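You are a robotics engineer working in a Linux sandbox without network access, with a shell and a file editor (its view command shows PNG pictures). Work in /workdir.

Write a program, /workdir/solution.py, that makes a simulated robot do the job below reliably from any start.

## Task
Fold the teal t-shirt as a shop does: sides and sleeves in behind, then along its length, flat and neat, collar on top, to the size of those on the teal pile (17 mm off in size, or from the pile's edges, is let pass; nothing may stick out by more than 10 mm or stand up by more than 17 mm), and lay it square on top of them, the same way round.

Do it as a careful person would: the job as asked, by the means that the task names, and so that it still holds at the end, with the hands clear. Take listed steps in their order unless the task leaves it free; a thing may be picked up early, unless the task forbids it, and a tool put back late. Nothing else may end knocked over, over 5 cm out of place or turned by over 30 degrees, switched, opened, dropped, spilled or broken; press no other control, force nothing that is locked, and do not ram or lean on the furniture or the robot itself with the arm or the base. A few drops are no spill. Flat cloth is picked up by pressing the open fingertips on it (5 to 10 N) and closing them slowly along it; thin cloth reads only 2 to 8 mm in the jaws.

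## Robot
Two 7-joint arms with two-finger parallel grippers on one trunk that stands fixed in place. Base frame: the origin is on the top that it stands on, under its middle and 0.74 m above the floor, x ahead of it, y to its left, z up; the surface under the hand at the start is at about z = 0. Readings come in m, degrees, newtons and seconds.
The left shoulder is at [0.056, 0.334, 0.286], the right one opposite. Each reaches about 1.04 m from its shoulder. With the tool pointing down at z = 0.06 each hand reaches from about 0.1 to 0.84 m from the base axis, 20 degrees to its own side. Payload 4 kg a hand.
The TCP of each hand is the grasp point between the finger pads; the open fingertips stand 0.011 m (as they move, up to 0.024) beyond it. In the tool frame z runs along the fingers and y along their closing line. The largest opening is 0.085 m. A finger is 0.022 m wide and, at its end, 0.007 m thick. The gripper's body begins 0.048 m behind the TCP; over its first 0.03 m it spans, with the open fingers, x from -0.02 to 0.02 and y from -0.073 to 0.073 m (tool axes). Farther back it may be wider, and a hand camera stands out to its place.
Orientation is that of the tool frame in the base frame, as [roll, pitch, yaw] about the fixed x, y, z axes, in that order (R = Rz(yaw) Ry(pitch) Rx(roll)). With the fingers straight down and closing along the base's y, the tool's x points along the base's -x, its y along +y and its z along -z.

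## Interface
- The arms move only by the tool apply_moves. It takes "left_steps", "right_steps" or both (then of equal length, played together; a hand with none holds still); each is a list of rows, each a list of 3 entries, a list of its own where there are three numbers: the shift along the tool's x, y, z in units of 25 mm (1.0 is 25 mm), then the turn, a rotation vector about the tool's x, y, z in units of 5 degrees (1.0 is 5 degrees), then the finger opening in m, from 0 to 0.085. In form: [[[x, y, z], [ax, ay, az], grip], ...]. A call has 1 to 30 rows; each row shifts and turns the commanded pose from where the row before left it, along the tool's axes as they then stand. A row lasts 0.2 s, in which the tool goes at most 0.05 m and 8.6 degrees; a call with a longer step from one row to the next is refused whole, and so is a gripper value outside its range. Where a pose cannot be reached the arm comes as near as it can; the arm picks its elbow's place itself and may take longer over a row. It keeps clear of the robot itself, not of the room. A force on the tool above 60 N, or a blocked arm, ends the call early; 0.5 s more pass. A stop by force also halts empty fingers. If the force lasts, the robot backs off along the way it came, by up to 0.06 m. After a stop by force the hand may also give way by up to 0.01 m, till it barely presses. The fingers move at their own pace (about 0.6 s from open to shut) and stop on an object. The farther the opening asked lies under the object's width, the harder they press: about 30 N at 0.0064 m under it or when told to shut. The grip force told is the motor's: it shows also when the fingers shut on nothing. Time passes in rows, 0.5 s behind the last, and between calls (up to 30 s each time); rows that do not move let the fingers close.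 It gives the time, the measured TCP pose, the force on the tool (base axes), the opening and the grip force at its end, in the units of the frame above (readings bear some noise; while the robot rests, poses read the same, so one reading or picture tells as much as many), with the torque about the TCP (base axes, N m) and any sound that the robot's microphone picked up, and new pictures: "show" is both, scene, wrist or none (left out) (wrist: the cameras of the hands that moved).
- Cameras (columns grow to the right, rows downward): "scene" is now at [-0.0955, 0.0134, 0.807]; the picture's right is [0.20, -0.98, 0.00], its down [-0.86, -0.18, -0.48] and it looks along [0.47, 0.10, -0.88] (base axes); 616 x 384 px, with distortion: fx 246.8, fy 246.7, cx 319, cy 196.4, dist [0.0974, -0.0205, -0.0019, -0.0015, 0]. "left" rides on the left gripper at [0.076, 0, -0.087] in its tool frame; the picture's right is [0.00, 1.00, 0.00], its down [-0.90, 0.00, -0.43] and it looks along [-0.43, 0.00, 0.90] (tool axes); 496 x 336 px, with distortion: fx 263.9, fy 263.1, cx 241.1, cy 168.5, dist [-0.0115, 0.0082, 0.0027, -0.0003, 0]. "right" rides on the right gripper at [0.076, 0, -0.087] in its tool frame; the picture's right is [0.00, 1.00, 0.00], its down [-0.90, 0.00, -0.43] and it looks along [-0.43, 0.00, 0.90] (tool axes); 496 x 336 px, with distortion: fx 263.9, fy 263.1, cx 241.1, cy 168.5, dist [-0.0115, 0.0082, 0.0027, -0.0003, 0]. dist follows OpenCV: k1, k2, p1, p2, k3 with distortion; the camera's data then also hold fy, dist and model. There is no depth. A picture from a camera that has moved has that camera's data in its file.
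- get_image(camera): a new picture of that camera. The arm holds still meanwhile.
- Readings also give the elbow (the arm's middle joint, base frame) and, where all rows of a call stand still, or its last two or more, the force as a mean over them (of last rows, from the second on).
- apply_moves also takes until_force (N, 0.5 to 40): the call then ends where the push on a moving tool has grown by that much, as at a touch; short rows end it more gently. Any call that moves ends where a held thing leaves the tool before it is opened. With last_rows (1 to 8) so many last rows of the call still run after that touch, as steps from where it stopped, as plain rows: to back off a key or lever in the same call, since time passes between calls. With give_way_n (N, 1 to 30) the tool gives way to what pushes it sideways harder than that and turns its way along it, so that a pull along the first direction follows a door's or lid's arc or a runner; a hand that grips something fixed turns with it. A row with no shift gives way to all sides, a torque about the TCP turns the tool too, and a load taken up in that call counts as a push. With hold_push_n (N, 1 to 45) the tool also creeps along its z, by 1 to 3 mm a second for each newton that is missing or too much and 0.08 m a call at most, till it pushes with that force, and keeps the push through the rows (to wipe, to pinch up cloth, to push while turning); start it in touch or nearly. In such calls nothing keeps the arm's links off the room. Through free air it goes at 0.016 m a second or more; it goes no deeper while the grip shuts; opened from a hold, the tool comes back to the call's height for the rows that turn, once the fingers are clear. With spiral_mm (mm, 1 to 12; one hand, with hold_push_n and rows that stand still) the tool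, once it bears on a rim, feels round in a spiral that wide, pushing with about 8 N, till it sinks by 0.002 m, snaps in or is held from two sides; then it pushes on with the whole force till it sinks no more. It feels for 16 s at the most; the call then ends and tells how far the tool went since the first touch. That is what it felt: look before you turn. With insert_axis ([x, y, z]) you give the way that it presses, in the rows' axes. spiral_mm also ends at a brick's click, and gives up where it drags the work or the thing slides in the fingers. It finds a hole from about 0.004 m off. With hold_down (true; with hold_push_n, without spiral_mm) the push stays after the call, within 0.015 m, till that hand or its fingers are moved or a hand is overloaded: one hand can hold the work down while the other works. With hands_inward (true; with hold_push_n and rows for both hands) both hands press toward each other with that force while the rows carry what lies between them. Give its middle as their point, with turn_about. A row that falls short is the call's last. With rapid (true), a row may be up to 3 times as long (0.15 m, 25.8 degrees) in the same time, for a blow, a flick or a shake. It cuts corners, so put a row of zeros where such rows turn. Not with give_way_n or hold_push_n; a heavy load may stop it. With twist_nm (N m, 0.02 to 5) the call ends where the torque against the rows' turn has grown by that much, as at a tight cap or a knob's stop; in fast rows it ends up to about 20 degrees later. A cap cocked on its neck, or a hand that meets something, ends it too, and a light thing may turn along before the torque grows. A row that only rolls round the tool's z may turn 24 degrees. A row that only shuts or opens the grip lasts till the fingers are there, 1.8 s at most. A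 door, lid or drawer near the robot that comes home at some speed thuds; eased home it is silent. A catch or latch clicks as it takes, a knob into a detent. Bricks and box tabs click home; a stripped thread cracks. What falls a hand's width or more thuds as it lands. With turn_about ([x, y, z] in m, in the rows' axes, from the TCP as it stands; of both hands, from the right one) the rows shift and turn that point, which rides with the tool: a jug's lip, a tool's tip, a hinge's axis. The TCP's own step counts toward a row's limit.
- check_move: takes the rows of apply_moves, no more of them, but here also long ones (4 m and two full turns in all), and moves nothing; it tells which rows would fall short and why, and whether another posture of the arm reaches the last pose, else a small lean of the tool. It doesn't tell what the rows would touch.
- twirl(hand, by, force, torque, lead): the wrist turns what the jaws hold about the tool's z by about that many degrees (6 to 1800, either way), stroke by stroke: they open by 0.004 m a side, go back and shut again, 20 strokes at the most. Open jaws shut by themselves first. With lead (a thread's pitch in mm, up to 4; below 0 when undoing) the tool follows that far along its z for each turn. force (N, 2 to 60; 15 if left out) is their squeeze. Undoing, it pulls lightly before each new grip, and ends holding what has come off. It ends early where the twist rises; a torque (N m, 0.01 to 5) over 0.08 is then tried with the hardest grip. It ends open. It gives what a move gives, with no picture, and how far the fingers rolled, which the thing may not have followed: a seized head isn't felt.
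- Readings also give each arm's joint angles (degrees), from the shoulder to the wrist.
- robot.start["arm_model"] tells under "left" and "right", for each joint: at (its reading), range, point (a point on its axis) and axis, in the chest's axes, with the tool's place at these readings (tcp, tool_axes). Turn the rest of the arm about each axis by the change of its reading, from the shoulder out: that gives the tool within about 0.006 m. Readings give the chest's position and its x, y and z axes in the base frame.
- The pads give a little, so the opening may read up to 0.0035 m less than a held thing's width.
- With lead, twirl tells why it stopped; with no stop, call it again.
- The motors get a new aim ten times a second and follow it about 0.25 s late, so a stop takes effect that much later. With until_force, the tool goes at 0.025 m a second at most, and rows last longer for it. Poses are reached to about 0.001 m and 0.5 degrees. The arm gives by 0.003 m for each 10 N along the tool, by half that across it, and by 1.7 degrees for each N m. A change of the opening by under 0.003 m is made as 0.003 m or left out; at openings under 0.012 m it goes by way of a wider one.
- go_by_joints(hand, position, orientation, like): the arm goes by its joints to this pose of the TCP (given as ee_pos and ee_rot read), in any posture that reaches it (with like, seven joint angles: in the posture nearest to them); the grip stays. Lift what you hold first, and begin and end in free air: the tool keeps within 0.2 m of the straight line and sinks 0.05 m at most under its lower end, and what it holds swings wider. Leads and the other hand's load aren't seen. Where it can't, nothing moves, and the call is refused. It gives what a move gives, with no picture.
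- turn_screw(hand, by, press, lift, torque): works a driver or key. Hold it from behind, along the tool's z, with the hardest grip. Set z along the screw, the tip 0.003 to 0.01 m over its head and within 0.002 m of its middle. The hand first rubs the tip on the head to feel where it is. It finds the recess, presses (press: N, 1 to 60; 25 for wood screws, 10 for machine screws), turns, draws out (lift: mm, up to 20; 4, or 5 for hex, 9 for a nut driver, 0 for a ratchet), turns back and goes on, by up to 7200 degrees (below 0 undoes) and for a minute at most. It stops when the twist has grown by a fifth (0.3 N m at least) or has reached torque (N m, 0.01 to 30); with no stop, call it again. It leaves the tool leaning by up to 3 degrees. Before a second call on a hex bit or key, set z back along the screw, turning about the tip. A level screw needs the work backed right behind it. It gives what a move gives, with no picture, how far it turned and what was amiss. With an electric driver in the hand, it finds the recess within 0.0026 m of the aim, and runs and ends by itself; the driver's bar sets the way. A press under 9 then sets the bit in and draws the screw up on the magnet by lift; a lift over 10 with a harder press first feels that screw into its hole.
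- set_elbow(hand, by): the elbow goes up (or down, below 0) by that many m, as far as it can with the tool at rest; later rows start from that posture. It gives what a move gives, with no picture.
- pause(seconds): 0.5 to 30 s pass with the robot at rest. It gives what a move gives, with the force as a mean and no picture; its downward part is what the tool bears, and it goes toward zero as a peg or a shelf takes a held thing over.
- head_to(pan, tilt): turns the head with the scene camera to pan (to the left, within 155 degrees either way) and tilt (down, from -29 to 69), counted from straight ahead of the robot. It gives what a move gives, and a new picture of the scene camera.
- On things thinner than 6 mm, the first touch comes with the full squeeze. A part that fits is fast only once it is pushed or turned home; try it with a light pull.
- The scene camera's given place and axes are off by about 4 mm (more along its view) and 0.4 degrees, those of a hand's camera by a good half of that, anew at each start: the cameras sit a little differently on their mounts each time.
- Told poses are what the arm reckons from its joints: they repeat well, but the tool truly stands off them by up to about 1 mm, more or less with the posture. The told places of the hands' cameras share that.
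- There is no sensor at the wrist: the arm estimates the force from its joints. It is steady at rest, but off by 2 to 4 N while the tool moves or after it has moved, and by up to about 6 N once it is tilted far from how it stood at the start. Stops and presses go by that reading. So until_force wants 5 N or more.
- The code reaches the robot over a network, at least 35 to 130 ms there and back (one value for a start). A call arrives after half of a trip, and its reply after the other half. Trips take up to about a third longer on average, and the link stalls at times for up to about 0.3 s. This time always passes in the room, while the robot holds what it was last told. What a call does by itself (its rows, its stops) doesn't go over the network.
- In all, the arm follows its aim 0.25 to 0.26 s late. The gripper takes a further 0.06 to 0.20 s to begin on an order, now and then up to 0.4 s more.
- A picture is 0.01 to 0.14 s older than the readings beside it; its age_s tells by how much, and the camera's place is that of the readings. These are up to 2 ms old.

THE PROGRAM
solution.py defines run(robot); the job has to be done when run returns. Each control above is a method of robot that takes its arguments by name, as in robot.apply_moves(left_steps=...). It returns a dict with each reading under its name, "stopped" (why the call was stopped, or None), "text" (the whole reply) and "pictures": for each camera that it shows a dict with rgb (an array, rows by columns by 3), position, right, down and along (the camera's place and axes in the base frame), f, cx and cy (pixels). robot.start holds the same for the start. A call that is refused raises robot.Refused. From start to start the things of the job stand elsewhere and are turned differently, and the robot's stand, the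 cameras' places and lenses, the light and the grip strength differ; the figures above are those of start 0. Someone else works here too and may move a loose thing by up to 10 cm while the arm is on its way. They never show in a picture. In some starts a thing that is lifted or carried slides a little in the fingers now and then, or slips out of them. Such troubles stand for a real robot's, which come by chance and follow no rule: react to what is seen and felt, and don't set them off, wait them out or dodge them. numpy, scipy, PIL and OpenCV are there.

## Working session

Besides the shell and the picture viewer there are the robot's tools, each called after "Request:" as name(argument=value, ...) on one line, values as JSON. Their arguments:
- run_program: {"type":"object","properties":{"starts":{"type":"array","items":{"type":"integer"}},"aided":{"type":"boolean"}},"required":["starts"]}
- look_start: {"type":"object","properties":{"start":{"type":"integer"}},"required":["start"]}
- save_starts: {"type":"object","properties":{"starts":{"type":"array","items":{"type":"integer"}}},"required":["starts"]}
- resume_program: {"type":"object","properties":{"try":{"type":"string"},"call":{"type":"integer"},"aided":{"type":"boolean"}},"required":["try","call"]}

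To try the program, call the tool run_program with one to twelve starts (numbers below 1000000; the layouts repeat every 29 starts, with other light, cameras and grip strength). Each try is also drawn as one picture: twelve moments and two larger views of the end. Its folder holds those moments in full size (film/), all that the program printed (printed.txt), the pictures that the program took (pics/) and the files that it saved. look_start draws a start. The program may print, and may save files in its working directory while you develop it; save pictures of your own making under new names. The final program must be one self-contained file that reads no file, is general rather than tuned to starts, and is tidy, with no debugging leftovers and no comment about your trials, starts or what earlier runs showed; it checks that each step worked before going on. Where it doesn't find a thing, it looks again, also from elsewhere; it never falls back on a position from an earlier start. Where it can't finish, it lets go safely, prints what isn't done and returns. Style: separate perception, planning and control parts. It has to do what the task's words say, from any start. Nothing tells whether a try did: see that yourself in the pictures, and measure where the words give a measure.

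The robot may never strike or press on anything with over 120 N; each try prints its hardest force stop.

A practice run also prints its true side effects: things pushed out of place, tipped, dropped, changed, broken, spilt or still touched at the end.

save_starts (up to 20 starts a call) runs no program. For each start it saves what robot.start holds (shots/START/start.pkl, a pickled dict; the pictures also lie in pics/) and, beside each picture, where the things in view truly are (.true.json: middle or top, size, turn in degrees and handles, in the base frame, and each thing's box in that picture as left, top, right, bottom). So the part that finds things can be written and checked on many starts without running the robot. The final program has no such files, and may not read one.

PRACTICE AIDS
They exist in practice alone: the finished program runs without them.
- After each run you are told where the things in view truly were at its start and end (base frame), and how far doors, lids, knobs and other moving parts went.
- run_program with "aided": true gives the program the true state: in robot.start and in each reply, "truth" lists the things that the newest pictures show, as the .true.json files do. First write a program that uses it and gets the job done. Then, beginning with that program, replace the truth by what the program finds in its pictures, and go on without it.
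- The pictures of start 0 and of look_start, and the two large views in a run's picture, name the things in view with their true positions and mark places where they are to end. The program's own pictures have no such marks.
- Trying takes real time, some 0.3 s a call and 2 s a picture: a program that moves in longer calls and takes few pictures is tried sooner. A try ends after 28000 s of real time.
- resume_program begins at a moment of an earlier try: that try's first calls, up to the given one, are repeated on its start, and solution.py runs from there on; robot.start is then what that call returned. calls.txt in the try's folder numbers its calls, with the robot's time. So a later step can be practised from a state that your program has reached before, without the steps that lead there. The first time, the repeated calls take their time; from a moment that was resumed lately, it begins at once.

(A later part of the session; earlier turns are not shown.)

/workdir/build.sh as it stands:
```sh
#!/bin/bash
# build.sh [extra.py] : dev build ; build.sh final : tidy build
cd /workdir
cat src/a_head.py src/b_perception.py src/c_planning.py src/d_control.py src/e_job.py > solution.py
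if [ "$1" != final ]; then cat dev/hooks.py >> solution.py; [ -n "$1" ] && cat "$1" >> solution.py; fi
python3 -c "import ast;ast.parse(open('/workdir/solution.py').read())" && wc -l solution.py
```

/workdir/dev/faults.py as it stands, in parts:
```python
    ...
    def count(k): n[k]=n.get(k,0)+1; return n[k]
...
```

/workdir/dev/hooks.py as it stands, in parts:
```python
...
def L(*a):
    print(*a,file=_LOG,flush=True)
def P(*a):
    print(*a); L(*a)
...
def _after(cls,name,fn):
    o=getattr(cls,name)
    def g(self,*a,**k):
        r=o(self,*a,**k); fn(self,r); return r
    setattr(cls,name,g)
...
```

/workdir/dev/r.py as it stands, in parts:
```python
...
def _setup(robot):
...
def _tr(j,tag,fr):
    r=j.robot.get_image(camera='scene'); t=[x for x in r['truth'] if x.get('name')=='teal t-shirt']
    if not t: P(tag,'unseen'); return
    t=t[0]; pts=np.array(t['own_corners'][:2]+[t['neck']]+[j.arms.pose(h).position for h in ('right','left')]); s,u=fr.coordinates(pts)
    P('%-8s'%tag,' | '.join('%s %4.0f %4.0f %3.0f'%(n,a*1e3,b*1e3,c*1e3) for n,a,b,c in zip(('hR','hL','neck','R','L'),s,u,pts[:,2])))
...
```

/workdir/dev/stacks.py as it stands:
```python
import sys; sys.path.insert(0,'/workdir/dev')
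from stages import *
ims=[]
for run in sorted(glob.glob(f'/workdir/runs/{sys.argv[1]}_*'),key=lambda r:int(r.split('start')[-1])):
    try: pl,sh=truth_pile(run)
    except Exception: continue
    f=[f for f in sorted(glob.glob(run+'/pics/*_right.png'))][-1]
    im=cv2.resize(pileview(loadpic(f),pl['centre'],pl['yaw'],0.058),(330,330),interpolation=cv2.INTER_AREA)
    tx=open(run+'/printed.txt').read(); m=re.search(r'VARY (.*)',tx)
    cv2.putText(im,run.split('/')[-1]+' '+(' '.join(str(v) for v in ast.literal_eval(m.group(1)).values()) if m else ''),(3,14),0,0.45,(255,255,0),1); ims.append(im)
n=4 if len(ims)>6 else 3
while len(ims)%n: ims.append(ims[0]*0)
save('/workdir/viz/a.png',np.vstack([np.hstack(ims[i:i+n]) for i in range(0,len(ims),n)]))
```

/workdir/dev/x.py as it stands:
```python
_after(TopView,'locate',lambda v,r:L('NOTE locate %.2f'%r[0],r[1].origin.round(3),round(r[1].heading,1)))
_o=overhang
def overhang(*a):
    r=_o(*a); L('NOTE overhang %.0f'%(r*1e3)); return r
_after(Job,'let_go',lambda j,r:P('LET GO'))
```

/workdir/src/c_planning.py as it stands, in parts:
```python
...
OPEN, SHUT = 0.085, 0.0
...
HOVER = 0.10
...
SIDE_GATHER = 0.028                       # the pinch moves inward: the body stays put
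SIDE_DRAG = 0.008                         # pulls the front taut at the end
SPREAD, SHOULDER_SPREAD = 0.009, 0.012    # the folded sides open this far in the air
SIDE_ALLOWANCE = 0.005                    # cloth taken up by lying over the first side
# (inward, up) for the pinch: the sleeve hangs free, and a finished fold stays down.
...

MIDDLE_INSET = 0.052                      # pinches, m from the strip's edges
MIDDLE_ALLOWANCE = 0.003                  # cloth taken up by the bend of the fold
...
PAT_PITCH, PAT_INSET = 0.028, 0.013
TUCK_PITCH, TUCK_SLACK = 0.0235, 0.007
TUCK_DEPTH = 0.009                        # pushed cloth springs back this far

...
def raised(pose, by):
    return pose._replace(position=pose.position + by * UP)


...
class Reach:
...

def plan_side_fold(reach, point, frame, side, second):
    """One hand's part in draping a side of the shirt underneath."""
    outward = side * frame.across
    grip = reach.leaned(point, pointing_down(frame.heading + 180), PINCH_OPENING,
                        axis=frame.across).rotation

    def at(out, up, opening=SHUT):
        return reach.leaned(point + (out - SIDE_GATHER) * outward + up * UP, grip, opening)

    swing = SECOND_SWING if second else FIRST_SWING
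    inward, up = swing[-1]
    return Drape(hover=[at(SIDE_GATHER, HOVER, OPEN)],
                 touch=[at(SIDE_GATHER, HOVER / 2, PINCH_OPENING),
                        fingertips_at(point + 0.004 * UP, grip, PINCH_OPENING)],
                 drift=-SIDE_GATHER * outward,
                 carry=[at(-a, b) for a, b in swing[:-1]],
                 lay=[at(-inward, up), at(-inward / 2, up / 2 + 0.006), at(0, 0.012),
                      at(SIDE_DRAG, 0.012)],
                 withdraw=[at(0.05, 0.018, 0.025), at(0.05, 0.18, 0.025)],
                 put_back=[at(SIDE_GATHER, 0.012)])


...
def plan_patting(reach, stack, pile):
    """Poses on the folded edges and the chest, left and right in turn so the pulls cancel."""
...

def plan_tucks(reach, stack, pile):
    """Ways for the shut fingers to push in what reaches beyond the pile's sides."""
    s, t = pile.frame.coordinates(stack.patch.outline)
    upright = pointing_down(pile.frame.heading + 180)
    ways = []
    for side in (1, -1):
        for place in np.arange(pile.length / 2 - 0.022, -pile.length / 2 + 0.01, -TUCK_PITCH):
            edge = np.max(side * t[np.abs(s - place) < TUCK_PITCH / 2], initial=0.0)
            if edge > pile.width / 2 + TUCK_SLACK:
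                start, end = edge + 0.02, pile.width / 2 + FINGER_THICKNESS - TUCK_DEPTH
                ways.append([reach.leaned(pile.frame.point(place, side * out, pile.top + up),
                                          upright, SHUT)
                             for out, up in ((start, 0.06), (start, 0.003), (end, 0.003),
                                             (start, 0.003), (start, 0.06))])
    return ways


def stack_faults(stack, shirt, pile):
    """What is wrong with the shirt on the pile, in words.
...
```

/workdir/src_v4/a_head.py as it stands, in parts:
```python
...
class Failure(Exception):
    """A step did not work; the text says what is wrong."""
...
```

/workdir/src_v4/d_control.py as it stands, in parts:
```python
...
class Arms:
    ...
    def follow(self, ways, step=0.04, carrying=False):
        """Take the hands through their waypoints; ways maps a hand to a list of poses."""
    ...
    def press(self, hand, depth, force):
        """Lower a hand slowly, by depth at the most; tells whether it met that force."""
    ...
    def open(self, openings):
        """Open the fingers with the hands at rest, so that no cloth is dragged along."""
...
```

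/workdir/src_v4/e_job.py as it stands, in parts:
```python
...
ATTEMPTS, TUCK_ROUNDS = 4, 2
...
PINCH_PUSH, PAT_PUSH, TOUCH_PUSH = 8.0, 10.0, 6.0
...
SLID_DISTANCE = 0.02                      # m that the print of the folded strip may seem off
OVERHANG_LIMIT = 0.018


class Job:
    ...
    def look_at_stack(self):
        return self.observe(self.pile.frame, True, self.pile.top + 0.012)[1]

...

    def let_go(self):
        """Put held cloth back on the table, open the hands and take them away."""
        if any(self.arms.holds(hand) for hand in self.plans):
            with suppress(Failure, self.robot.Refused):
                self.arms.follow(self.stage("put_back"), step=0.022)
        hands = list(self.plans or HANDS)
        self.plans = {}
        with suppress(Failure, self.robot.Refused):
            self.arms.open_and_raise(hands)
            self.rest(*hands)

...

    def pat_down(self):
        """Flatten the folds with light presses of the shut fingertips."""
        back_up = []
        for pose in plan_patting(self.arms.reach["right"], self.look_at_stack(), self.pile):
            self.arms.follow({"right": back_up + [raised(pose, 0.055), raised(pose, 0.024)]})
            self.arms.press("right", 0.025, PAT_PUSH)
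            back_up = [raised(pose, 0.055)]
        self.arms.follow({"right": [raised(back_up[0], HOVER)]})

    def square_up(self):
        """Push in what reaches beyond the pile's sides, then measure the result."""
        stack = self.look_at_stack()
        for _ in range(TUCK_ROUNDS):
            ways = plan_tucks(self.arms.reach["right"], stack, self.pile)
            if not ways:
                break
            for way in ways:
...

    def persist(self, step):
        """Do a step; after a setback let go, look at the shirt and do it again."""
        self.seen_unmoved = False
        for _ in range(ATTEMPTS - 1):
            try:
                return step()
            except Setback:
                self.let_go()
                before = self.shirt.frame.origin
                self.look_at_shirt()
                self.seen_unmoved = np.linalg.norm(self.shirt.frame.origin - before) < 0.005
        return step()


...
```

Request:
run_program(starts=[306,106,93,222,100,212,107,102], aided=true)

```text
start 306: the program ran to its end; ended at 278 s after 129 calls; force stops 0; side effects: none; picture: runs/047_start306/film.png
truly, at the start (base frame, m): teal t-shirt middle [0.357, -0.058, 0.002], its own corners (two of the hem, then the upper outer ends) [[0.595, -0.216, 0.002], [0.582, 0.117, 0.002], [0.233, 0.189, 0.003], [0.252, -0.315, 0.003]], the middle of its top edge [0.154, -0.066, 0.002], 100% lying open; folded teal t-shirt middle [0.362, -0.441, 0.031], turned 103.0 degrees; folded teal t-shirt middle [0.352, -0.454, 0.01], turned 101.0 degrees; dye lot cards box middle [0.565, 0.335, 0.03], turned -90.0 degrees; purple shade leaf middle [0.386, 0.445, 0.016], turned -91.0 degrees; orange shade leaf middle [0.312, 0.445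, 0.016], turned -89.0 degrees; leaf rest middle [0.275, 0.445, 0.007], turned -90.0 degrees; blue shade leaf middle [0.238, 0.445, 0.016], turned -93.0 degrees
truly, at the end (base frame, m): teal t-shirt middle [0.365, -0.44, 0.053], its own corners (two of the hem, then the upper outer ends) [[0.287, -0.503, 0.05], [0.298, -0.402, 0.05], [0.31, -0.473, 0.049], [0.298, -0.423, 0.052]], the middle of its top edge [0.248, -0.473, 0.037], 30% lying open; purple shade leaf middle [0.386, 0.445, 0.016], turned -91.0 degrees; dye lot cards box middle [0.565, 0.335, 0.03], turned -90.0 degrees; orange shade leaf middle [0.312, 0.445, 0.016], turned -89.0 degrees; folded teal t-shirt middle [0.363, -0.439, 0.031], turned 102.0 degrees; leaf rest middle [0.275, 0.445, 0.007], turned -90.0 degrees; blue shade leaf middle [0.238, 0.445, 0.016], turned -93.0 degrees; folded teal t-shirt middle [0.352, -0.453, 0.01], turned 100.0 degrees; yellow shade leaf middle [0.164, 0.445, 0.016], turned -88.0 degrees; leaflet middle [0.559, 0.68, 0.133], turned -90.0 degrees; back cover middle [0.36, 0.68, 0.036], turned -90.0 degrees; cover rest middle [0.36, 0.68, 0.007], turned -90.0 degrees
STACK s -119..110 t -103..102 disc -8 -0 dh -0.5 | disc [362, -443] hd 12.8 col -111 len 227 L 100 96 90 78 R 100 96 89 76
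  top 82 corners [(88, -86), (97, 80), (-116, 94), (-105, -103)]
STACK s -117..112 t -103..101 disc -4 -2 dh -0.6 | disc [365, -443] hd 12.7 col -113 len 227 L 102 98 93 80 R 100 99 92 79
  top 71 corners [(94, -89), (101, 79), (-112, 99), (-105, -105)]
STACK s -117..112 t -94..104 disc -3 1 dh -3.1 | disc [366, -440] hd 10.2 col -116 len 229 L 97 97 93 81 R 98 94 91 80
  top 73 corners [(92, -90), (104, 78), (-108, 106), (-104, -98)]
STACK s -121..112 t -94..97 disc -2 0 dh -1.5 | disc [366, -441] hd 11.9 col -119 len 232 L 93 95 92 84 R 96 93 92 83
  top 74 corners [(92, -90), (104, 78), (-103, 100), (-104, -98)]
The shirt lies folded on the pile.

start 106: the program ran to its end; ended at 260 s after 119 calls; force stops 0; side effects: none; picture: runs/047_start106/film.png
truly, at the start (base frame, m): teal t-shirt middle [0.332, 0.0, 0.002], its own corners (two of the hem, then the upper outer ends) [[0.57, -0.158, 0.002], [0.557, 0.175, 0.002], [0.208, 0.247, 0.003], [0.227, -0.257, 0.003]], the middle of its top edge [0.129, -0.008, 0.002], 100% lying open; folded teal t-shirt middle [0.363, -0.4, 0.031], turned 92.0 degrees; folded teal t-shirt middle [0.352, -0.405, 0.01], turned 90.0 degrees; dye lot cards box middle [0.565, 0.385, 0.03], turned -90.0 degrees; purple shade leaf middle [0.386, 0.495, 0.016], turned -91.0 degrees; orange shade leaf middle [0.312, 0.495, 0.016], turned -89.0 degrees
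truly, at the end (base frame, m): teal t-shirt middle [0.367, -0.397, 0.054], its own corners (two of the hem, then the upper outer ends) [[0.273, -0.466, 0.048], [0.28, -0.356, 0.051], [0.323, -0.431, 0.048], [0.313, -0.349, 0.066]], the middle of its top edge [0.252, -0.4, 0.043], 29% lying open; dye lot cards box middle [0.565, 0.385, 0.03], turned -90.0 degrees; purple shade leaf middle [0.386, 0.495, 0.016], turned -91.0 degrees; folded teal t-shirt middle [0.363, -0.4, 0.031], turned 92.0 degrees; orange shade leaf middle [0.312, 0.495, 0.016], turned -89.0 degrees; folded teal t-shirt middle [0.352, -0.405, 0.01], turned 90.0 degrees; leaf rest middle [0.275, 0.495, 0.007], turned -90.0 degrees; blue shade leaf middle [0.238, 0.495, 0.016], turned -93.0 degrees
STACK s -119..111 t -98..102 disc 0 1 dh -0.5 | disc [368, -399] hd 2.0 col -119 len 229 L 98 94 88 76 R 98 97 86 78
  top 83 corners [(97, -80), (98, 78), (-108, 93), (-102, -99)]
STACK s -119..111 t -95..105 disc 4 6 dh -0.8 | disc [372, -394] hd 1.7 col -123 len 228 L 97 95 87 76 R 99 99 89 81
  top 73 corners [(98, -80), (94, 88), (-106, 102), (-103, -93)]
STACK s -119..111 t -95..99 disc 5 5 dh 1.1 | disc [373, -394] hd 3.5 col -124 len 228 L 92 93 87 76 R 96 97 89 82
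  top 74 corners [(98, -80), (94, 88), (-111, 90), (-103, -93)]
The shirt lies folded on the pile.

start 93: the program ran to its end; ended at 247 s after 115 calls; force stops 0; side effects: none; picture: runs/047_start93/film.png
truly, at the start (base frame, m): teal t-shirt middle [0.384, 0.017, 0.002], its own corners (two of the hem, then the upper outer ends) [[0.615, -0.15, 0.002], [0.616, 0.183, 0.002], [0.27, 0.27, 0.003], [0.269, -0.235, 0.003]], the middle of its top edge [0.181, 0.017, 0.002], 100% lying open; dye lot cards box middle [0.565, 0.385, 0.03], turned -90.0 degrees; folded teal t-shirt middle [0.383, -0.374, 0.031], turned 94.0 degrees; folded teal t-shirt middle [0.371, -0.38, 0.01], turned 91.0 degrees; purple shade leaf middle [0.386, 0.495, 0.016], turned -91.0 degrees; orange shade leaf middle [0.312, 0.495, 0.016], turned -89.0 degrees; leaf rest middle [0.275, 0.495, 0.007], turned -90.0 degrees
truly, at the end (base frame, m): teal t-shirt middle [0.381, -0.376, 0.053], its own corners (two of the hem, then the upper outer ends) [[0.294, -0.446, 0.043], [0.287, -0.33, 0.054], [0.354, -0.361, 0.057], [0.333, -0.335, 0.062]], the middle of its top edge [0.266, -0.379, 0.042], 28% lying open; dye lot cards box middle [0.565, 0.385, 0.03], turned -90.0 degrees; purple shade leaf middle [0.386, 0.495, 0.016], turned -91.0 degrees; folded teal t-shirt middle [0.384, -0.374, 0.031], turned 94.0 degrees; orange shade leaf middle [0.312, 0.495, 0.016], turned -89.0 degrees; folded teal t-shirt middle [0.371, -0.38, 0.01], turned 91.0 degrees; leaf rest middle [0.275, 0.495, 0.007], turned -90.0 degrees; blue shade leaf middle [0.238, 0.495, 0.016], turned -93.0 degrees; yellow shade leaf middle [0.164, 0.495, 0.016], turned -88.0 degrees
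STACK s -116..112 t -103..98 disc -6 3 dh -0.2 | disc [377, -373] hd 3.8 col -110 len 226 L 93 88 82 71 R 105 102 96 76
  top 83 corners [(91, -83), (94, 79), (-105, 87), (-99, -96)]
STACK s -119..112 t -102..97 disc -3 2 dh -0.5 | disc [380, -374] hd 3.5 col -116 len 229 L 93 90 86 75 R 104 101 95 76
  top 72 corners [(90, -86), (99, 80), (-108, 92), (-105, -94)]
STACK s -119..112 t -98..98 disc -3 3 dh -1.6 | disc [380, -373] hd 2.4 col -115 len 229 L 92 89 86 74 R 101 100 95 75
  top 74 corners [(90, -86), (99, 80), (-108, 92), (-106, -91)]
The shirt lies folded on the pile.

start 222: the program ran to its end; ended at 233 s after 109 calls; force stops 0; side effects: none; picture: runs/047_start222/film.png
truly, at the start (base frame, m): teal t-shirt middle [0.332, 0.0, 0.002], its own corners (two of the hem, then the upper outer ends) [[0.57, -0.158, 0.002], [0.557, 0.175, 0.002], [0.208, 0.247, 0.003], [0.227, -0.257, 0.003]], the middle of its top edge [0.129, -0.008, 0.002], 100% lying open; dye lot cards box middle [0.565, 0.385, 0.03], turned -90.0 degrees; folded teal t-shirt middle [0.363, -0.4, 0.031], turned 92.0 degrees; purple shade leaf middle [0.386, 0.495, 0.016], turned -91.0 degrees; folded teal t-shirt middle [0.352, -0.405, 0.01], turned 90.0 degrees; orange shade leaf middle [0.312, 0.495, 0.016], turned -89.0 degrees; leaf rest middle [0.275, 0.495, 0.007], turned -90.0 degrees; blue shade leaf middle [0.238, 0.495, 0.016], turned -93.0 degrees
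truly, at the end (base frame, m): teal t-shirt middle [0.363, -0.403, 0.052], its own corners (two of the hem, then the upper outer ends) [[0.265, -0.473, 0.043], [0.257, -0.369, 0.046], [0.353, -0.396, 0.055], [0.313, -0.361, 0.058]], the middle of its top edge [0.25, -0.409, 0.043], 29% lying open; dye lot cards box middle [0.565, 0.385, 0.03], turned -90.0 degrees; purple shade leaf middle [0.386, 0.495, 0.016], turned -91.0 degrees; folded teal t-shirt middle [0.363, -0.4, 0.031], turned 92.0 degrees; orange shade leaf middle [0.312, 0.495, 0.016], turned -89.0 degrees; folded teal t-shirt middle [0.352, -0.405, 0.01], turned 90.0 degrees; leaf rest middle [0.275, 0.495, 0.007], turned -90.0 degrees; blue shade leaf middle [0.238, 0.495, 0.016], turned -93.0 degrees; yellow shade leaf middle [0.164, 0.495, 0.016], turned -88.0 degrees
STACK s -121..112 t -102..96 disc -2 -2 dh -0.0 | disc [363, -403] hd 2.4 col -119 len 231 L 97 93 86 79 R 99 95 89 75
  top 80 corners [(97, -79), (94, 81), (-106, 91), (-106, -91)]
STACK s -119..112 t -101..99 disc 3 1 dh 0.0 | disc [368, -400] hd 2.5 col -122 len 229 L 96 93 88 75 R 100 98 91 76
  top 72 corners [(96, -81), (98, 81), (-104, 95), (-104, -90)]
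The shirt lies folded on the pile.

start 100: the program ran to its end; ended at 244 s after 117 calls; force stops 0; side effects: none; picture: runs/047_start100/film.png
truly, at the start (base frame, m): teal t-shirt middle [0.357, 0.009, 0.002], its own corners (two of the hem, then the upper outer ends) [[0.591, -0.154, 0.002], [0.586, 0.179, 0.002], [0.238, 0.259, 0.003], [0.246, -0.245, 0.003]], the middle of its top edge [0.154, 0.006, 0.002], 100% lying open; folded teal t-shirt middle [0.355, -0.377, 0.031], turned 105.0 degrees; folded teal t-shirt middle [0.345, -0.389, 0.01], turned 102.0 degrees; dye lot cards box middle [0.565, 0.385, 0.03], turned -90.0 degrees; purple shade leaf middle [0.386, 0.495, 0.016], turned -91.0 degrees; orange shade leaf middle [0.312, 0.495, 0.016], turned -89.0 degrees
truly, at the end (base frame, m): teal t-shirt middle [0.356, -0.376, 0.053], its own corners (two of the hem, then the upper outer ends) [[0.278, -0.454, 0.046], [0.25, -0.339, 0.043], [0.322, -0.429, 0.055], [0.297, -0.348, 0.061]], the middle of its top edge [0.245, -0.403, 0.043], 28% lying open; dye lot cards box middle [0.565, 0.385, 0.03], turned -90.0 degrees; purple shade leaf middle [0.386, 0.495, 0.016], turned -91.0 degrees; folded teal t-shirt middle [0.355, -0.377, 0.031], turned 105.0 degrees; orange shade leaf middle [0.312, 0.495, 0.016], turned -89.0 degrees; folded teal t-shirt middle [0.345, -0.389, 0.01], turned 102.0 degrees; leaf rest middle [0.275, 0.495, 0.007], turned -90.0 degrees; blue shade leaf middle [0.238, 0.495, 0.016], turned -93.0 degrees; yellow shade leaf middle [0.164, 0.495, 0.016], turned -88.0 degrees
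STACK s -116..113 t -99..105 disc 1 5 dh -1.8 | disc [356, -373] hd 13.3 col -115 len 226 L 97 93 85 70 R 105 96 90 75
  top 84 corners [(96, -74), (96, 77), (-100, 103), (-104, -83)]
STACK s -116..114 t -101..103 disc 5 2 dh -1.9 | disc [362, -375] hd 13.2 col -122 len 229 L 97 95 87 76 R 104 98 92 78
  top 75 corners [(93, -84), (101, 81), (-97, 103), (-100, -92)]
STACK s -116..114 t -101..97 disc 6 2 dh -0.6 | disc [362, -375] hd 14.5 col -122 len 229 L 90 94 86 76 R 103 97 92 79
  top 78 corners [(93, -84), (101, 81), (-97, 95), (-100, -92)]
The shirt lies folded on the pile.

start 212: the program ran to its end; ended at 283 s after 130 calls; force stops 0; side effects: none; picture: runs/047_start212/film.png
truly, at the start (base frame, m): teal t-shirt middle [0.412, -0.117, 0.002], its own corners (two of the hem, then the upper outer ends) [[0.639, -0.289, 0.002], [0.648, 0.043, 0.002], [0.304, 0.138, 0.003], [0.291, -0.366, 0.003]], the middle of its top edge [0.209, -0.112, 0.002], 100% lying open; folded teal t-shirt middle [0.57, -0.489, 0.031], turned 94.0 degrees; folded teal t-shirt middle [0.558, -0.496, 0.01], turned 92.0 degrees; dye lot cards box middle [0.615, 0.285, 0.03], turned -90.0 degrees; purple shade leaf middle [0.436, 0.395, 0.016], turned -91.0 degrees
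truly, at the end (base frame, m): teal t-shirt middle [0.578, -0.497, 0.053], its own corners (two of the hem, then the upper outer ends) [[0.487, -0.559, 0.051], [0.492, -0.46, 0.045], [0.526, -0.497, 0.061], [0.519, -0.466, 0.061]], the middle of its top edge [0.46, -0.516, 0.043], 29% lying open; purple shade leaf middle [0.436, 0.395, 0.016], turned -91.0 degrees; orange shade leaf middle [0.362, 0.395, 0.016], turned -89.0 degrees; leaf rest middle [0.325, 0.395, 0.007], turned -90.0 degrees; blue shade leaf middle [0.288, 0.395, 0.016], turned -93.0 degrees; folded teal t-shirt middle [0.571, -0.489, 0.031], turned 94.0 degrees; dye lot cards box middle [0.615, 0.285, 0.03], turned -90.0 degrees; folded teal t-shirt middle [0.558, -0.496, 0.01], turned 92.0 degrees; yellow shade leaf middle [0.214, 0.395, 0.016], turned -88.0 degrees; back cover middle [0.41, 0.63, 0.036], turned -90.0 degrees; leaflet middle [0.609, 0.63, 0.133], turned -90.0 degrees; cover rest middle [0.41, 0.63, 0.007], turned -90.0 degrees; binding jig middle [0.305, 0.63, 0.032], turned -90.0 degrees
STACK s -123..108 t -113..88 disc -2 -6 dh 4.4 | disc [573, -498] hd 8.5 col -117 len 227 L 94 94 88 78 R 102 97 93 83
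  top 81 corners [(100, -85), (92, 80), (-109, 79), (-100, -104)]
STACK s -127..117 t -113..87 disc 2 -5 dh 4.2 | disc [577, -497] hd 8.3 col -125 len 237 L 93 94 88 84 R 102 102 95 94
  top 73 corners [(105, -86), (94, 88), (-114, 79), (-92, -110)]
STACK s -128..116 t -103..87 disc 2 -5 dh 2.0 | disc [577, -497] hd 6.1 col -127 len 239 L 90 92 89 87 R 93 93 91 92
  top 79 corners [(105, -86), (94, 88), (-114, 79), (-105, -89)]
STACK s -127..117 t -101..87 disc 2 -4 dh 1.7 | disc [577, -497] hd 5.8 col -126 len 239 L 90 92 89 88 R 93 93 91 92
  top 79 corners [(105, -86), (94, 88), (-114, 79), (-106, -89)]
The shirt lies folded on the pile.

start 107: the program ran to its end; ended at 273 s after 123 calls; force stops 0; side effects: none; picture: runs/047_start107/film.png
truly, at the start (base frame, m): teal t-shirt middle [0.469, 0.003, 0.002], its own corners (two of the hem, then the upper outer ends) [[0.699, -0.165, 0.002], [0.702, 0.168, 0.002], [0.356, 0.256, 0.003], [0.352, -0.249, 0.003]], the middle of its top edge [0.266, 0.004, 0.002], 100% lying open; dye lot cards box middle [0.615, 0.385, 0.03], turned -90.0 degrees; folded teal t-shirt middle [0.496, -0.412, 0.031], turned 85.0 degrees; folded teal t-shirt middle [0.486, -0.41, 0.01], turned 82.0 degrees; purple shade leaf middle [0.436, 0.495, 0.016], turned -91.0 degrees; orange shade leaf middle [0.362, 0.495, 0.016], turned -89.0 degrees; leaf rest middle [0.325, 0.495, 0.007], turned -90.0 degrees
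truly, at the end (base frame, m): teal t-shirt middle [0.499, -0.415, 0.053], its own corners (two of the hem, then the upper outer ends) [[0.385, -0.458, 0.045], [0.398, -0.348, 0.044], [0.452, -0.437, 0.047], [0.463, -0.37, 0.06]], the middle of its top edge [0.392, -0.408, 0.043], 27% lying open; purple shade leaf middle [0.436, 0.495, 0.016], turned -91.0 degrees; orange shade leaf middle [0.362, 0.495, 0.016], turned -89.0 degrees; folded teal t-shirt middle [0.497, -0.412, 0.031], turned 85.0 degrees; dye lot cards box middle [0.615, 0.385, 0.03], turned -90.0 degrees; leaf rest middle [0.325, 0.495, 0.007], turned -90.0 degrees; blue shade leaf middle [0.288, 0.495, 0.016], turned -93.0 degrees; folded teal t-shirt middle [0.486, -0.41, 0.01], turned 82.0 degrees; yellow shade leaf middle [0.214, 0.495, 0.016], turned -88.0 degrees
STACK s -121..113 t -105..104 disc 9 -1 dh -0.4 | disc [501, -416] hd -5.3 col -129 len 232 L 104 93 85 78 R 105 98 91 80
  top 82 corners [(94, 85), (-92, 94), (-91, -101), (103, -82)]
STACK s -116..114 t -108..104 disc 13 -0 dh -0.6 | disc [505, -415] hd -5.5 col -129 len 228 L 103 95 88 75 R 108 103 94 82
  top 70 corners [(101, 83), (-85, 100), (-89, -105), (108, -84)]
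STACK s -119..114 t -100..102 disc 13 0 dh -1.8 | disc [505, -414] hd -6.7 col -130 len 230 L 98 94 88 76 R 102 101 94 84
  top 72 corners [(101, 83), (-95, 83), (-88, -100), (108, -84)]
The shirt lies folded on the pile.

start 102: the program ran to its end; ended at 263 s after 125 calls; force stops 0; side effects: none; picture: runs/047_start102/film.png
truly, at the start (base frame, m): teal t-shirt middle [0.321, 0.091, 0.002], its own corners (two of the hem, then the upper outer ends) [[0.555, -0.072, 0.002], [0.55, 0.261, 0.002], [0.202, 0.341, 0.003], [0.21, -0.163, 0.003]], the middle of its top edge [0.118, 0.088, 0.002], 100% lying open; folded teal t-shirt middle [0.413, -0.285, 0.031], turned 87.0 degrees; folded teal t-shirt middle [0.403, -0.285, 0.01], turned 85.0 degrees; dye lot cards box middle [0.565, 0.485, 0.03], turned -90.0 degrees; purple shade leaf middle [0.386, 0.595, 0.016], turned -91.0 degrees; orange shade leaf middle [0.312, 0.595, 0.016], turned -89.0 degrees; leaf rest middle [0.275, 0.595, 0.007], turned -90.0 degrees; blue shade leaf middle [0.238, 0.595, 0.016], turned -93.0 degrees; yellow shade leaf middle [0.164, 0.595, 0.016], turned -88.0 degrees
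truly, at the end (base frame, m): teal t-shirt middle [0.415, -0.29, 0.053], its own corners (two of the hem, then the upper outer ends) [[0.319, -0.332, 0.044], [0.326, -0.222, 0.043], [0.353, -0.289, 0.052], [0.365, -0.251, 0.06]], the middle of its top edge [0.298, -0.299, 0.043], 28% lying open; folded teal t-shirt middle [0.413, -0.285, 0.031], turned 87.0 degrees; dye lot cards box middle [0.565, 0.485, 0.03], turned -90.0 degrees; folded teal t-shirt middle [0.403, -0.285, 0.01], turned 85.0 degrees; purple shade leaf middle [0.386, 0.595, 0.016], turned -91.0 degrees; orange shade leaf middle [0.312, 0.595, 0.016], turned -89.0 degrees; leaf rest middle [0.275, 0.595, 0.007], turned -90.0 degrees; blue shade leaf middle [0.238, 0.595, 0.016], turned -93.0 degrees; yellow shade leaf middle [0.164, 0.595, 0.016], turned -88.0 degrees
STACK s -117..111 t -112..89 disc -5 -7 dh 5.0 | disc [411, -294] hd 2.5 col -107 len 224 L 100 97 91 75 R 99 94 86 69
  top 81 corners [(101, -77), (89, 88), (-118, 74), (-99, -109)]
STACK s -118..110 t -109..93 disc -2 -6 dh 3.2 | disc [414, -293] hd 0.7 col -113 len 225 L 98 96 90 78 R 99 98 89 73
  top 71 corners [(102, -79), (95, 88), (-117, 79), (-95, -111)]
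STACK s -118..110 t -101..93 disc -3 -6 dh 1.3 | disc [414, -292] hd -1.2 col -114 len 226 L 97 95 92 80 R 93 92 88 73
  top 75 corners [(102, -80), (95, 88), (-116, 80), (-101, -98)]
STACK s -118..110 t -100..93 disc -2 -6 dh 0.9 | disc [414, -292] hd -1.6 col -115 len 226 L 95 95 93 80 R 93 92 88 74
  top 75 corners [(102, -80), (95, 88), (-116, 80), (-101, -98)]
The shirt lies folded on the pile.
```

```bash
cd /workdir && python3 dev/hem2.py 047 | head -10; python3 dev/prof.py 047; python3 dev/stacks.py 047
```

```text
047_start93   table  -36  20 apex t  -65  46 s   5  10 end  -66  51 sep 92 gaps 8 8 hemw 87 88
047_start100  table  -44  16 apex t  -51  55 s  15  10 end  -54  64 sep 96 gaps 9 9 hemw 84 94
047_start102  table  -43  28 apex t  -58  44 s  11   0 end  -52  58 sep 105 gaps 7 7 hemw 84 85
047_start106  table  -34   8 apex t  -63  37 s  11   7 end  -63  47 sep 94 gaps 9 8 hemw 86 83
047_start107  table  -39  22 apex t  -57  47 s  12  15 end  -55  55 sep 101 gaps 8 8 hemw 90 97
047_start212  table  -39  23 apex t  -68  43 s   8  10 end  -64  34 sep 104 gaps 7 8 hemw 85 90
047_start222  table  -37  20 apex t  -68  26 s  16   4 end  -70  35 sep 97 gaps 8 8 hemw 90 87
047_start306  table  -34  10 apex t  -53  38 s   7   9 end  -43  53 sep 97 gaps 8 8 hemw 87 87
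[-38.  18. -60.  42.  10.   8. -58.  50.  98. 392.  51.   4.]
[ 4.  6.  6.  8.  4.  4.  8. 10.  5. 44. 56.  6.]
047_start93    L  94  95  93  89  86  85  83 R  97  99  99  96  95  95  94 far 109 112 110 near 116 119 yaw -1.4 off  -4 top 74 
047_start100   L  90  92  93  91  88  83  82 R  97 101  99  94  92  92  93 far 113 116 113 near 111 110 yaw -0.2 off  -4 top 78 
047_start102   L  85  89  89  89  85  86  85 R 100 102 100  99  98  92  92 far 111 114 113 near 108 108 yaw  1.3 off  -5 top 75 
047_start106   L  93  95  96  95  94  91  88 R  90  93  93  89  85  82  82 far 113 116 113 near 111 110 yaw  1.2 off   3 top 74 
047_start107 none
047_start212   L  78  82  83  83  82  82  83 R 102 104 103 100  99  96  98 far 113 121 118 near 112 109 yaw  1.6 off  -9 top 79 
047_start222   L  94  96  94  91  89  85  82 R 100 103 103  97  93  90  87 far 110 113 110 near 117 115 yaw  0.5 off  -3 top 72 
047_start306   L  97  95  97  96  93  91  89 R  95  95  95  95  94  94  93 far 117 120 115 near 115 107 yaw -0.8 off  -0 top 74 
mean [90, 92, 92, 91, 88, 86, 84, 97, 100, 99, 96, 94, 92, 91, 112, 116, 113, 113, 111, 0, -3]
sd   [6.0, 4.6, 4.4, 4.1, 4.1, 3.4, 2.8, 3.6, 3.7, 3.4, 3.4, 4.3, 4.3, 4.7, 2.5, 3.0, 2.6, 2.9, 4.0, 1.1, 3.5]
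```

```bash
cd /workdir && cat > dev/st1.py <<'E'
import sys,glob,re,numpy as np
np.set_printoptions(linewidth=200,suppress=True,precision=1)
print('cols: smin smax tmin tmax discs disct dh | L4 R4 | top | ntuck')
for grp in sys.argv[1:]:
  A=[];B=[]
  for rn in grp.split(','):
   for run in sorted(glob.glob(f'/workdir/runs/{rn}_*')):
    tx=open(run+'/printed.txt').read()
    m=re.findall(r'STACK s (\S+)\.\.(\S+) t (\S+)\.\.(\S+) disc (\S+) (\S+) dh (\S+) .*? L (\S+) (\S+) (\S+) \S+ R (\S+) (\S+) (\S+) \S+\n  top (\d+)',tx)
    if len(m)<2: continue
    A.append([float(x) for x in m[0]]); B.append([float(x) for x in m[-1]]+[len(m)-2])
  for n,X in(('first',A),('last',B)):
    X=np.array(X); print(grp,n,len(X),X.mean(0),'\n      sd',X.std(0))
  print('   tops',sorted(int(x[13]) for x in B))
E
python3 dev/st1.py 035,036,041 047; grep -h VARY runs/*/printed.txt | sort | uniq -c | sort -rn | head -20
```

```text
cols: smin smax tmin tmax discs disct dh | L4 R4 | top | ntuck
035,036,041 first 31 [-117.3  112.  -101.8   99.1    2.2    1.6   -0.    95.7   92.6   86.1  101.7   99.    92.    82.6] 
      sd [4.6 2.  4.1 5.9 5.1 6.1 1.7 5.  5.1 5.4 7.7 6.6 5.7 3.8]
035,036,041 last 31 [-116.7  115.   -98.1   97.8    6.5    2.8   -0.5   92.4   92.4   88.1   99.4   99.1   94.7   73.7    1.6] 
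      sd [3.3 3.1 2.8 3.8 5.9 6.1 1.7 5.6 5.  4.6 6.3 6.7 6.1 3.4 1.1]
   tops [69, 69, 70, 70, 71, 71, 71, 71, 72, 72, 72, 72, 72, 73, 73, 73, 73, 73, 74, 74, 74, 74, 75, 75, 77, 77, 77, 78, 78, 80, 85]
047 first 8 [-119.   111.2 -104.4   98.    -1.6   -0.9    0.8   97.9   93.5   86.9  101.6   96.9   90.    82. ] 
      sd [2.4 1.6 5.1 6.1 4.9 3.9 2.3 3.3 2.5 2.8 2.8 2.3 3.2 1.2]
047 last 8 [-119.8  112.8  -98.8   96.5    2.8    0.1   -0.2   93.2   93.1   88.6   98.    96.4   91.5   74.8    1.2] 
      sd [3.  2.  2.6 4.3 5.  3.4 1.3 2.7 1.8 2.4 3.7 3.2 2.2 2.4 0.7]
   tops [72, 72, 74, 74, 74, 75, 78, 79]
      3 VARY {'CREASE': True}
      3 VARY {'CREASE': False}
      1 VARY {'V': 'C', 'CREASE': True}
      1 VARY {'V': 'C', 'CREASE': False}
      1 VARY {'V': 'B', 'CREASE': True}
      1 VARY {'V': 'B', 'CREASE': False}
      1 VARY {'V': 'A', 'CREASE': True}
      1 VARY {'V': 'A', 'CREASE': False}
      1 VARY {'MIDDLE_INSET': 0.058, 'MIDDLE_OPENING': 0.08, 'MIDDLE_PUSH': 8, 'CREASE': True}
      1 VARY {'MIDDLE_INSET': 0.058, 'MIDDLE_OPENING': 0.08, 'MIDDLE_PUSH': 8, 'CREASE': False}
      1 VARY {'MIDDLE_INSET': 0.058, 'MIDDLE_OPENING': 0.06, 'MIDDLE_PUSH': 8, 'CREASE': True}
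      1 VARY {'MIDDLE_INSET': 0.058, 'MIDDLE_OPENING': 0.06, 'MIDDLE_PUSH': 8, 'CREASE': False}
      1 VARY {'MIDDLE_INSET': 0.048, 'MIDDLE_OPENING': 0.08, 'MIDDLE_PUSH': 8, 'CREASE': True}
      1 VARY {'MIDDLE_INSET': 0.048, 'MIDDLE_OPENING': 0.08, 'MIDDLE_PUSH': 8, 'CREASE': False}
      1 VARY {'MIDDLE_INSET': 0.048, 'MIDDLE_OPENING': 0.06, 'MIDDLE_PUSH': 8, 'CREASE': True}
      1 VARY {'MIDDLE_INSET': 0.048, 'MIDDLE_OPENING': 0.06, 'MIDDLE_PUSH': 8, 'CREASE': False}
      1 VARY {'MIDDLE_INSET': 0.038, 'MIDDLE_OPENING': 0.08, 'MIDDLE_PUSH': 8, 'CREASE': True}
      1 VARY {'MIDDLE_INSET': 0.038, 'MIDDLE_OPENING': 0.08, 'MIDDLE_PUSH': 8, 'CREASE': False}
      1 VARY {'MIDDLE_INSET': 0.038, 'MIDDLE_OPENING': 0.06, 'MIDDLE_PUSH': 8, 'CREASE': True}
      1 VARY {'MIDDLE_INSET': 0.038, 'MIDDLE_OPENING': 0.06, 'MIDDLE_PUSH': 8, 'CREASE': False}
```

```bash
cd /workdir && cat > dev/b.py <<'E'
def _run(robot):
    j=_setup(robot); j.plans={}; pf=j.pile.frame; A=j.arms
    A.opening['right']=0.03; A.opening['left']=OPEN
    stack=j.look_at_stack(); _tr(j,'laid',pf)
    for k in range(2):
        ways=plan_tucks(A.reach['right'],stack,j.pile); P('tucks',len(ways))
        for way in ways:
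            A.follow({"right": way[:1]}); A.follow({"right": way[1:]}, step=0.015)
        stack=j.look_at_stack(); _tr(j,'tucked',pf)
E
python3 dev/mkfold.py 042_start306 dev/b.py && ./build.sh dev/r.py; grep STACK runs/036_start106/printed.txt; grep TRUE runs/036_start106/log.txt | tail -4 | sed 's/.*own_corners//' | cut -c1-60
```

```text
1076 solution.py
STACK s -120..111 t -111..100 disc -7 -2 dh 4.7 | disc [362, -403] hd 7.2 col -116 len 233 L 101 99 89 80 R 89 106 92 79
STACK s -120..112 t -107..102 disc -5 5 dh 4.6 | disc [364, -395] hd 7.1 col -118 len 235 L 99 99 89 79 R 91 109 101 84
STACK s -119..112 t -101..98 disc -5 5 dh 4.3 | disc [364, -396] hd 6.8 col -117 len 234 L 97 93 89 80 R 89 102 98 82
STACK s -119..112 t -101..97 disc -5 4 dh 4.2 | disc [364, -396] hd 6.8 col -118 len 234 L 97 93 89 80 R 90 102 98 83
STACK s -119..111 t -103..101 disc -7 7 dh 4.4 | disc [362, -394] hd 6.9 col -115 len 233 L 98 95 88 79 R 92 106 101 83
STACK s -118..111 t -103..101 disc -8 6 dh 3.7 | disc [361, -395] hd 6.3 col -112 len 231 L 97 96 89 79 R 93 105 99 81
': [[0.293, -0.501, 0.033], [0.297, -0.36, 0.048], [0.344, -
': [[0.292, -0.5, 0.035], [0.297, -0.36, 0.048], [0.344, -0.
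': [[0.292, -0.502, 0.031], [0.296, -0.359, 0.048], [0.344, 
': [[0.291, -0.502, 0.03], [0.296, -0.359, 0.046], [0.343, -
```

Request:
resume_program(try="042_start306", call=56, aided=true)

```text
start 306: the program ran to its end; ended at 199 s after 29 calls; force stops 0; side effects: none; picture: runs/048_start306/film.png
truly, at the start (base frame, m): teal t-shirt middle [0.357, -0.058, 0.002], its own corners (two of the hem, then the upper outer ends) [[0.595, -0.216, 0.002], [0.582, 0.117, 0.002], [0.233, 0.189, 0.003], [0.252, -0.315, 0.003]], the middle of its top edge [0.154, -0.066, 0.002], 100% lying open; folded teal t-shirt middle [0.362, -0.441, 0.031], turned 103.0 degrees; folded teal t-shirt middle [0.352, -0.454, 0.01], turned 101.0 degrees; dye lot cards box middle [0.565, 0.335, 0.03], turned -90.0 degrees; purple shade leaf middle [0.386, 0.445, 0.016], turned -91.0 degrees; orange shade leaf middle [0.312, 0.445, 0.016], turned -89.0 degrees; leaf rest middle [0.275, 0.445, 0.007], turned -90.0 degrees; blue shade leaf middle [0.238, 0.445, 0.016], turned -93.0 degrees
truly, at the end (base frame, m): teal t-shirt middle [0.369, -0.441, 0.057], its own corners (two of the hem, then the upper outer ends) [[0.303, -0.513, 0.043], [0.294, -0.358, 0.049], [0.333, -0.446, 0.067], [0.297, -0.427, 0.064]], the middle of its top edge [0.249, -0.471, 0.042], 29% lying open; dye lot cards box middle [0.565, 0.335, 0.03], turned -90.0 degrees; purple shade leaf middle [0.386, 0.445, 0.016], turned -91.0 degrees; orange shade leaf middle [0.312, 0.445, 0.016], turned -89.0 degrees; folded teal t-shirt middle [0.363, -0.444, 0.031], turned 104.0 degrees; leaf rest middle [0.275, 0.445, 0.007], turned -90.0 degrees; blue shade leaf middle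 [0.238, 0.445, 0.016], turned -93.0 degrees; folded teal t-shirt middle [0.352, -0.455, 0.01], turned 101.0 degrees; yellow shade leaf middle [0.164, 0.445, 0.016], turned -88.0 degrees; leaflet middle [0.559, 0.68, 0.133], turned -90.0 degrees; back cover middle [0.36, 0.68, 0.036], turned -90.0 degrees; cover rest middle [0.36, 0.68, 0.007], turned -90.0 degrees
STACK s -123..110 t -99..114 disc -8 5 dh -4.1 | disc [360, -438] hd 9.2 col -115 len 233 L 93 106 89 76 R 101 104 93 83
  top 84 corners [(96, -79), (95, 74), (-112, 103), (-110, -91)]
laid     hR  -86  -59  45 | hL  -56  113  45 | neck -124    5  42 | R   53   -0 334 | L  228  738 257
tucks 6
STACK s -122..111 t -104..103 disc -8 1 dh -2.6 | disc [361, -442] hd 10.7 col -115 len 233 L 89 101 87 78 R 100 104 92 83
  top 84 corners [(98, -82), (95, 73), (-113, 92), (-108, -97)]
tucked   hR  -84  -65  45 | hL  -54   98  48 | neck -123   -1  42 | R   55    0 333 | L  228  738 258
tucks 4
STACK s -122..111 t -96..103 disc -8 0 dh -0.9 | disc [361, -442] hd 12.4 col -115 len 232 L 90 101 85 76 R 97 95 93 83
  top 84 corners [(98, -82), (95, 72), (-113, 91), (-105, -98)]
tucked   hR  -81  -55  43 | hL  -54   98  49 | neck -124   -2  42 | R   54   -0 334 | L  228  739 258
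```

```bash
cd /workdir && python3 - <<'E'
def sub(f,a,b):
    s=open(f).read(); assert s.count(a)==1,(f,a); open(f,'w').write(s.replace(a,b))
c='src/c_planning.py'; e='src/e_job.py'
sub(c,"SIDE_DRAG = 0.008                         # pulls the front taut at the end\n",
 "SIDE_DRAG = 0.008                         # pulls the front taut at the end\nHEM_LAG = 0.02                            # the short flap at the hem lands early, so taut\n")
sub(c,"MIDDLE_INSET = 0.052 ","MIDDLE_INSET = 0.043 ")
sub(c,"def plan_side_fold(reach, point, frame, side, second):","def plan_side_fold(reach, point, frame, side, second, lag):")
sub(c,"at(-inward / 2, up / 2 + 0.006), at(0, 0.012),\n","at(-inward / 2 - lag, up / 2 + 0.006), at(0, 0.012),\n")
sub(c,"TUCK_PITCH, TUCK_SLACK = 0.0235, 0.007\n","TUCK_PITCH = 0.0235\n")
sub(c,'''def plan_tucks(reach, stack, pile):
    """Ways for the shut fingers to push in what reaches beyond the pile's sides."""''','''def plan_tucks(reach, stack, pile, slack):
    """Ways for the shut fingers to push in what reaches too far beyond the pile's sides."""''')
sub(c,"pile.width / 2 + TUCK_SLACK:","pile.width / 2 + slack:")
sub(e,"OVERHANG_LIMIT = 0.018\n","OVERHANG_LIMIT = 0.018\nLOOSE_SLACK, FINAL_SLACK = 0.011, 0.007   # m beyond the pile, before and after flattening\n")
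sub(e,'''                                           frame, side, second)
                      for hand, (s, half) in zip((at_shoulder, at_hem), line)}''','''                                           frame, side, second, lag)
                      for hand, (s, half), lag in zip((at_shoulder, at_hem), line, (0, HEM_LAG))}''')
s=open(e).read(); i=s.index("    def pat_down(self):"); k=s.index("    def persist(self, step):")
s=s[:i]+'''    def pat_down(self):
        """Flatten the folds with light presses; a stray corner would droop, so it goes in first."""
        stack = self.tuck_in(LOOSE_SLACK)
        back_up = []
        for pose in plan_patting(self.arms.reach["right"], stack, self.pile):
            self.arms.follow({"right": back_up + [raised(pose, 0.055), raised(pose, 0.024)]})
            self.arms.press("right", 0.025, PAT_PUSH)
            back_up = [raised(pose, 0.055)]
        self.arms.follow({"right": [raised(back_up[0], HOVER)]})

    def square_up(self):
        faults = stack_faults(self.tuck_in(FINAL_SLACK), self.shirt, self.pile)
        if faults:
            raise Failure("; ".join(faults))

'''+s[k:]
s=s.replace('''    def let_go(self):''','''    def tuck_in(self, slack):
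        """Push in what reaches beyond the pile's sides; gives the shape that results."""
        stack = self.look_at_stack()
        for _ in range(TUCK_ROUNDS):
            ways = plan_tucks(self.arms.reach["right"], stack, self.pile, slack)
            if not ways:
                break
            for way in ways:
                self.arms.follow({"right": way[:1]})
                self.arms.follow({"right": way[1:]}, step=0.015)
            stack = self.look_at_stack()
        return stack

    def let_go(self):''')
open(e,'w').write(s)
E
cat > dev/y.py <<'E'
_o=overhang
_after(Job,'let_go',lambda j,r:P('LET GO'))
_after(Job,'pat_down',lambda j,r:L('NOTE patted'))
def print(*a,**k):
    import builtins
    if 'file' in k or not str(a[0]).startswith(('STACK','  top')): builtins.print(*a,**k)
E
sed -i "s#tx=open(run+'/printed.txt').read()#tx=open(run+('/log.txt' if __import__('os').path.exists(run+'/log.txt') else '/printed.txt')).read()#" dev/st1.py dev/prof.py
./build.sh dev/y.py; awk 'length>100' src/*.py
```

```text
1049 solution.py
```

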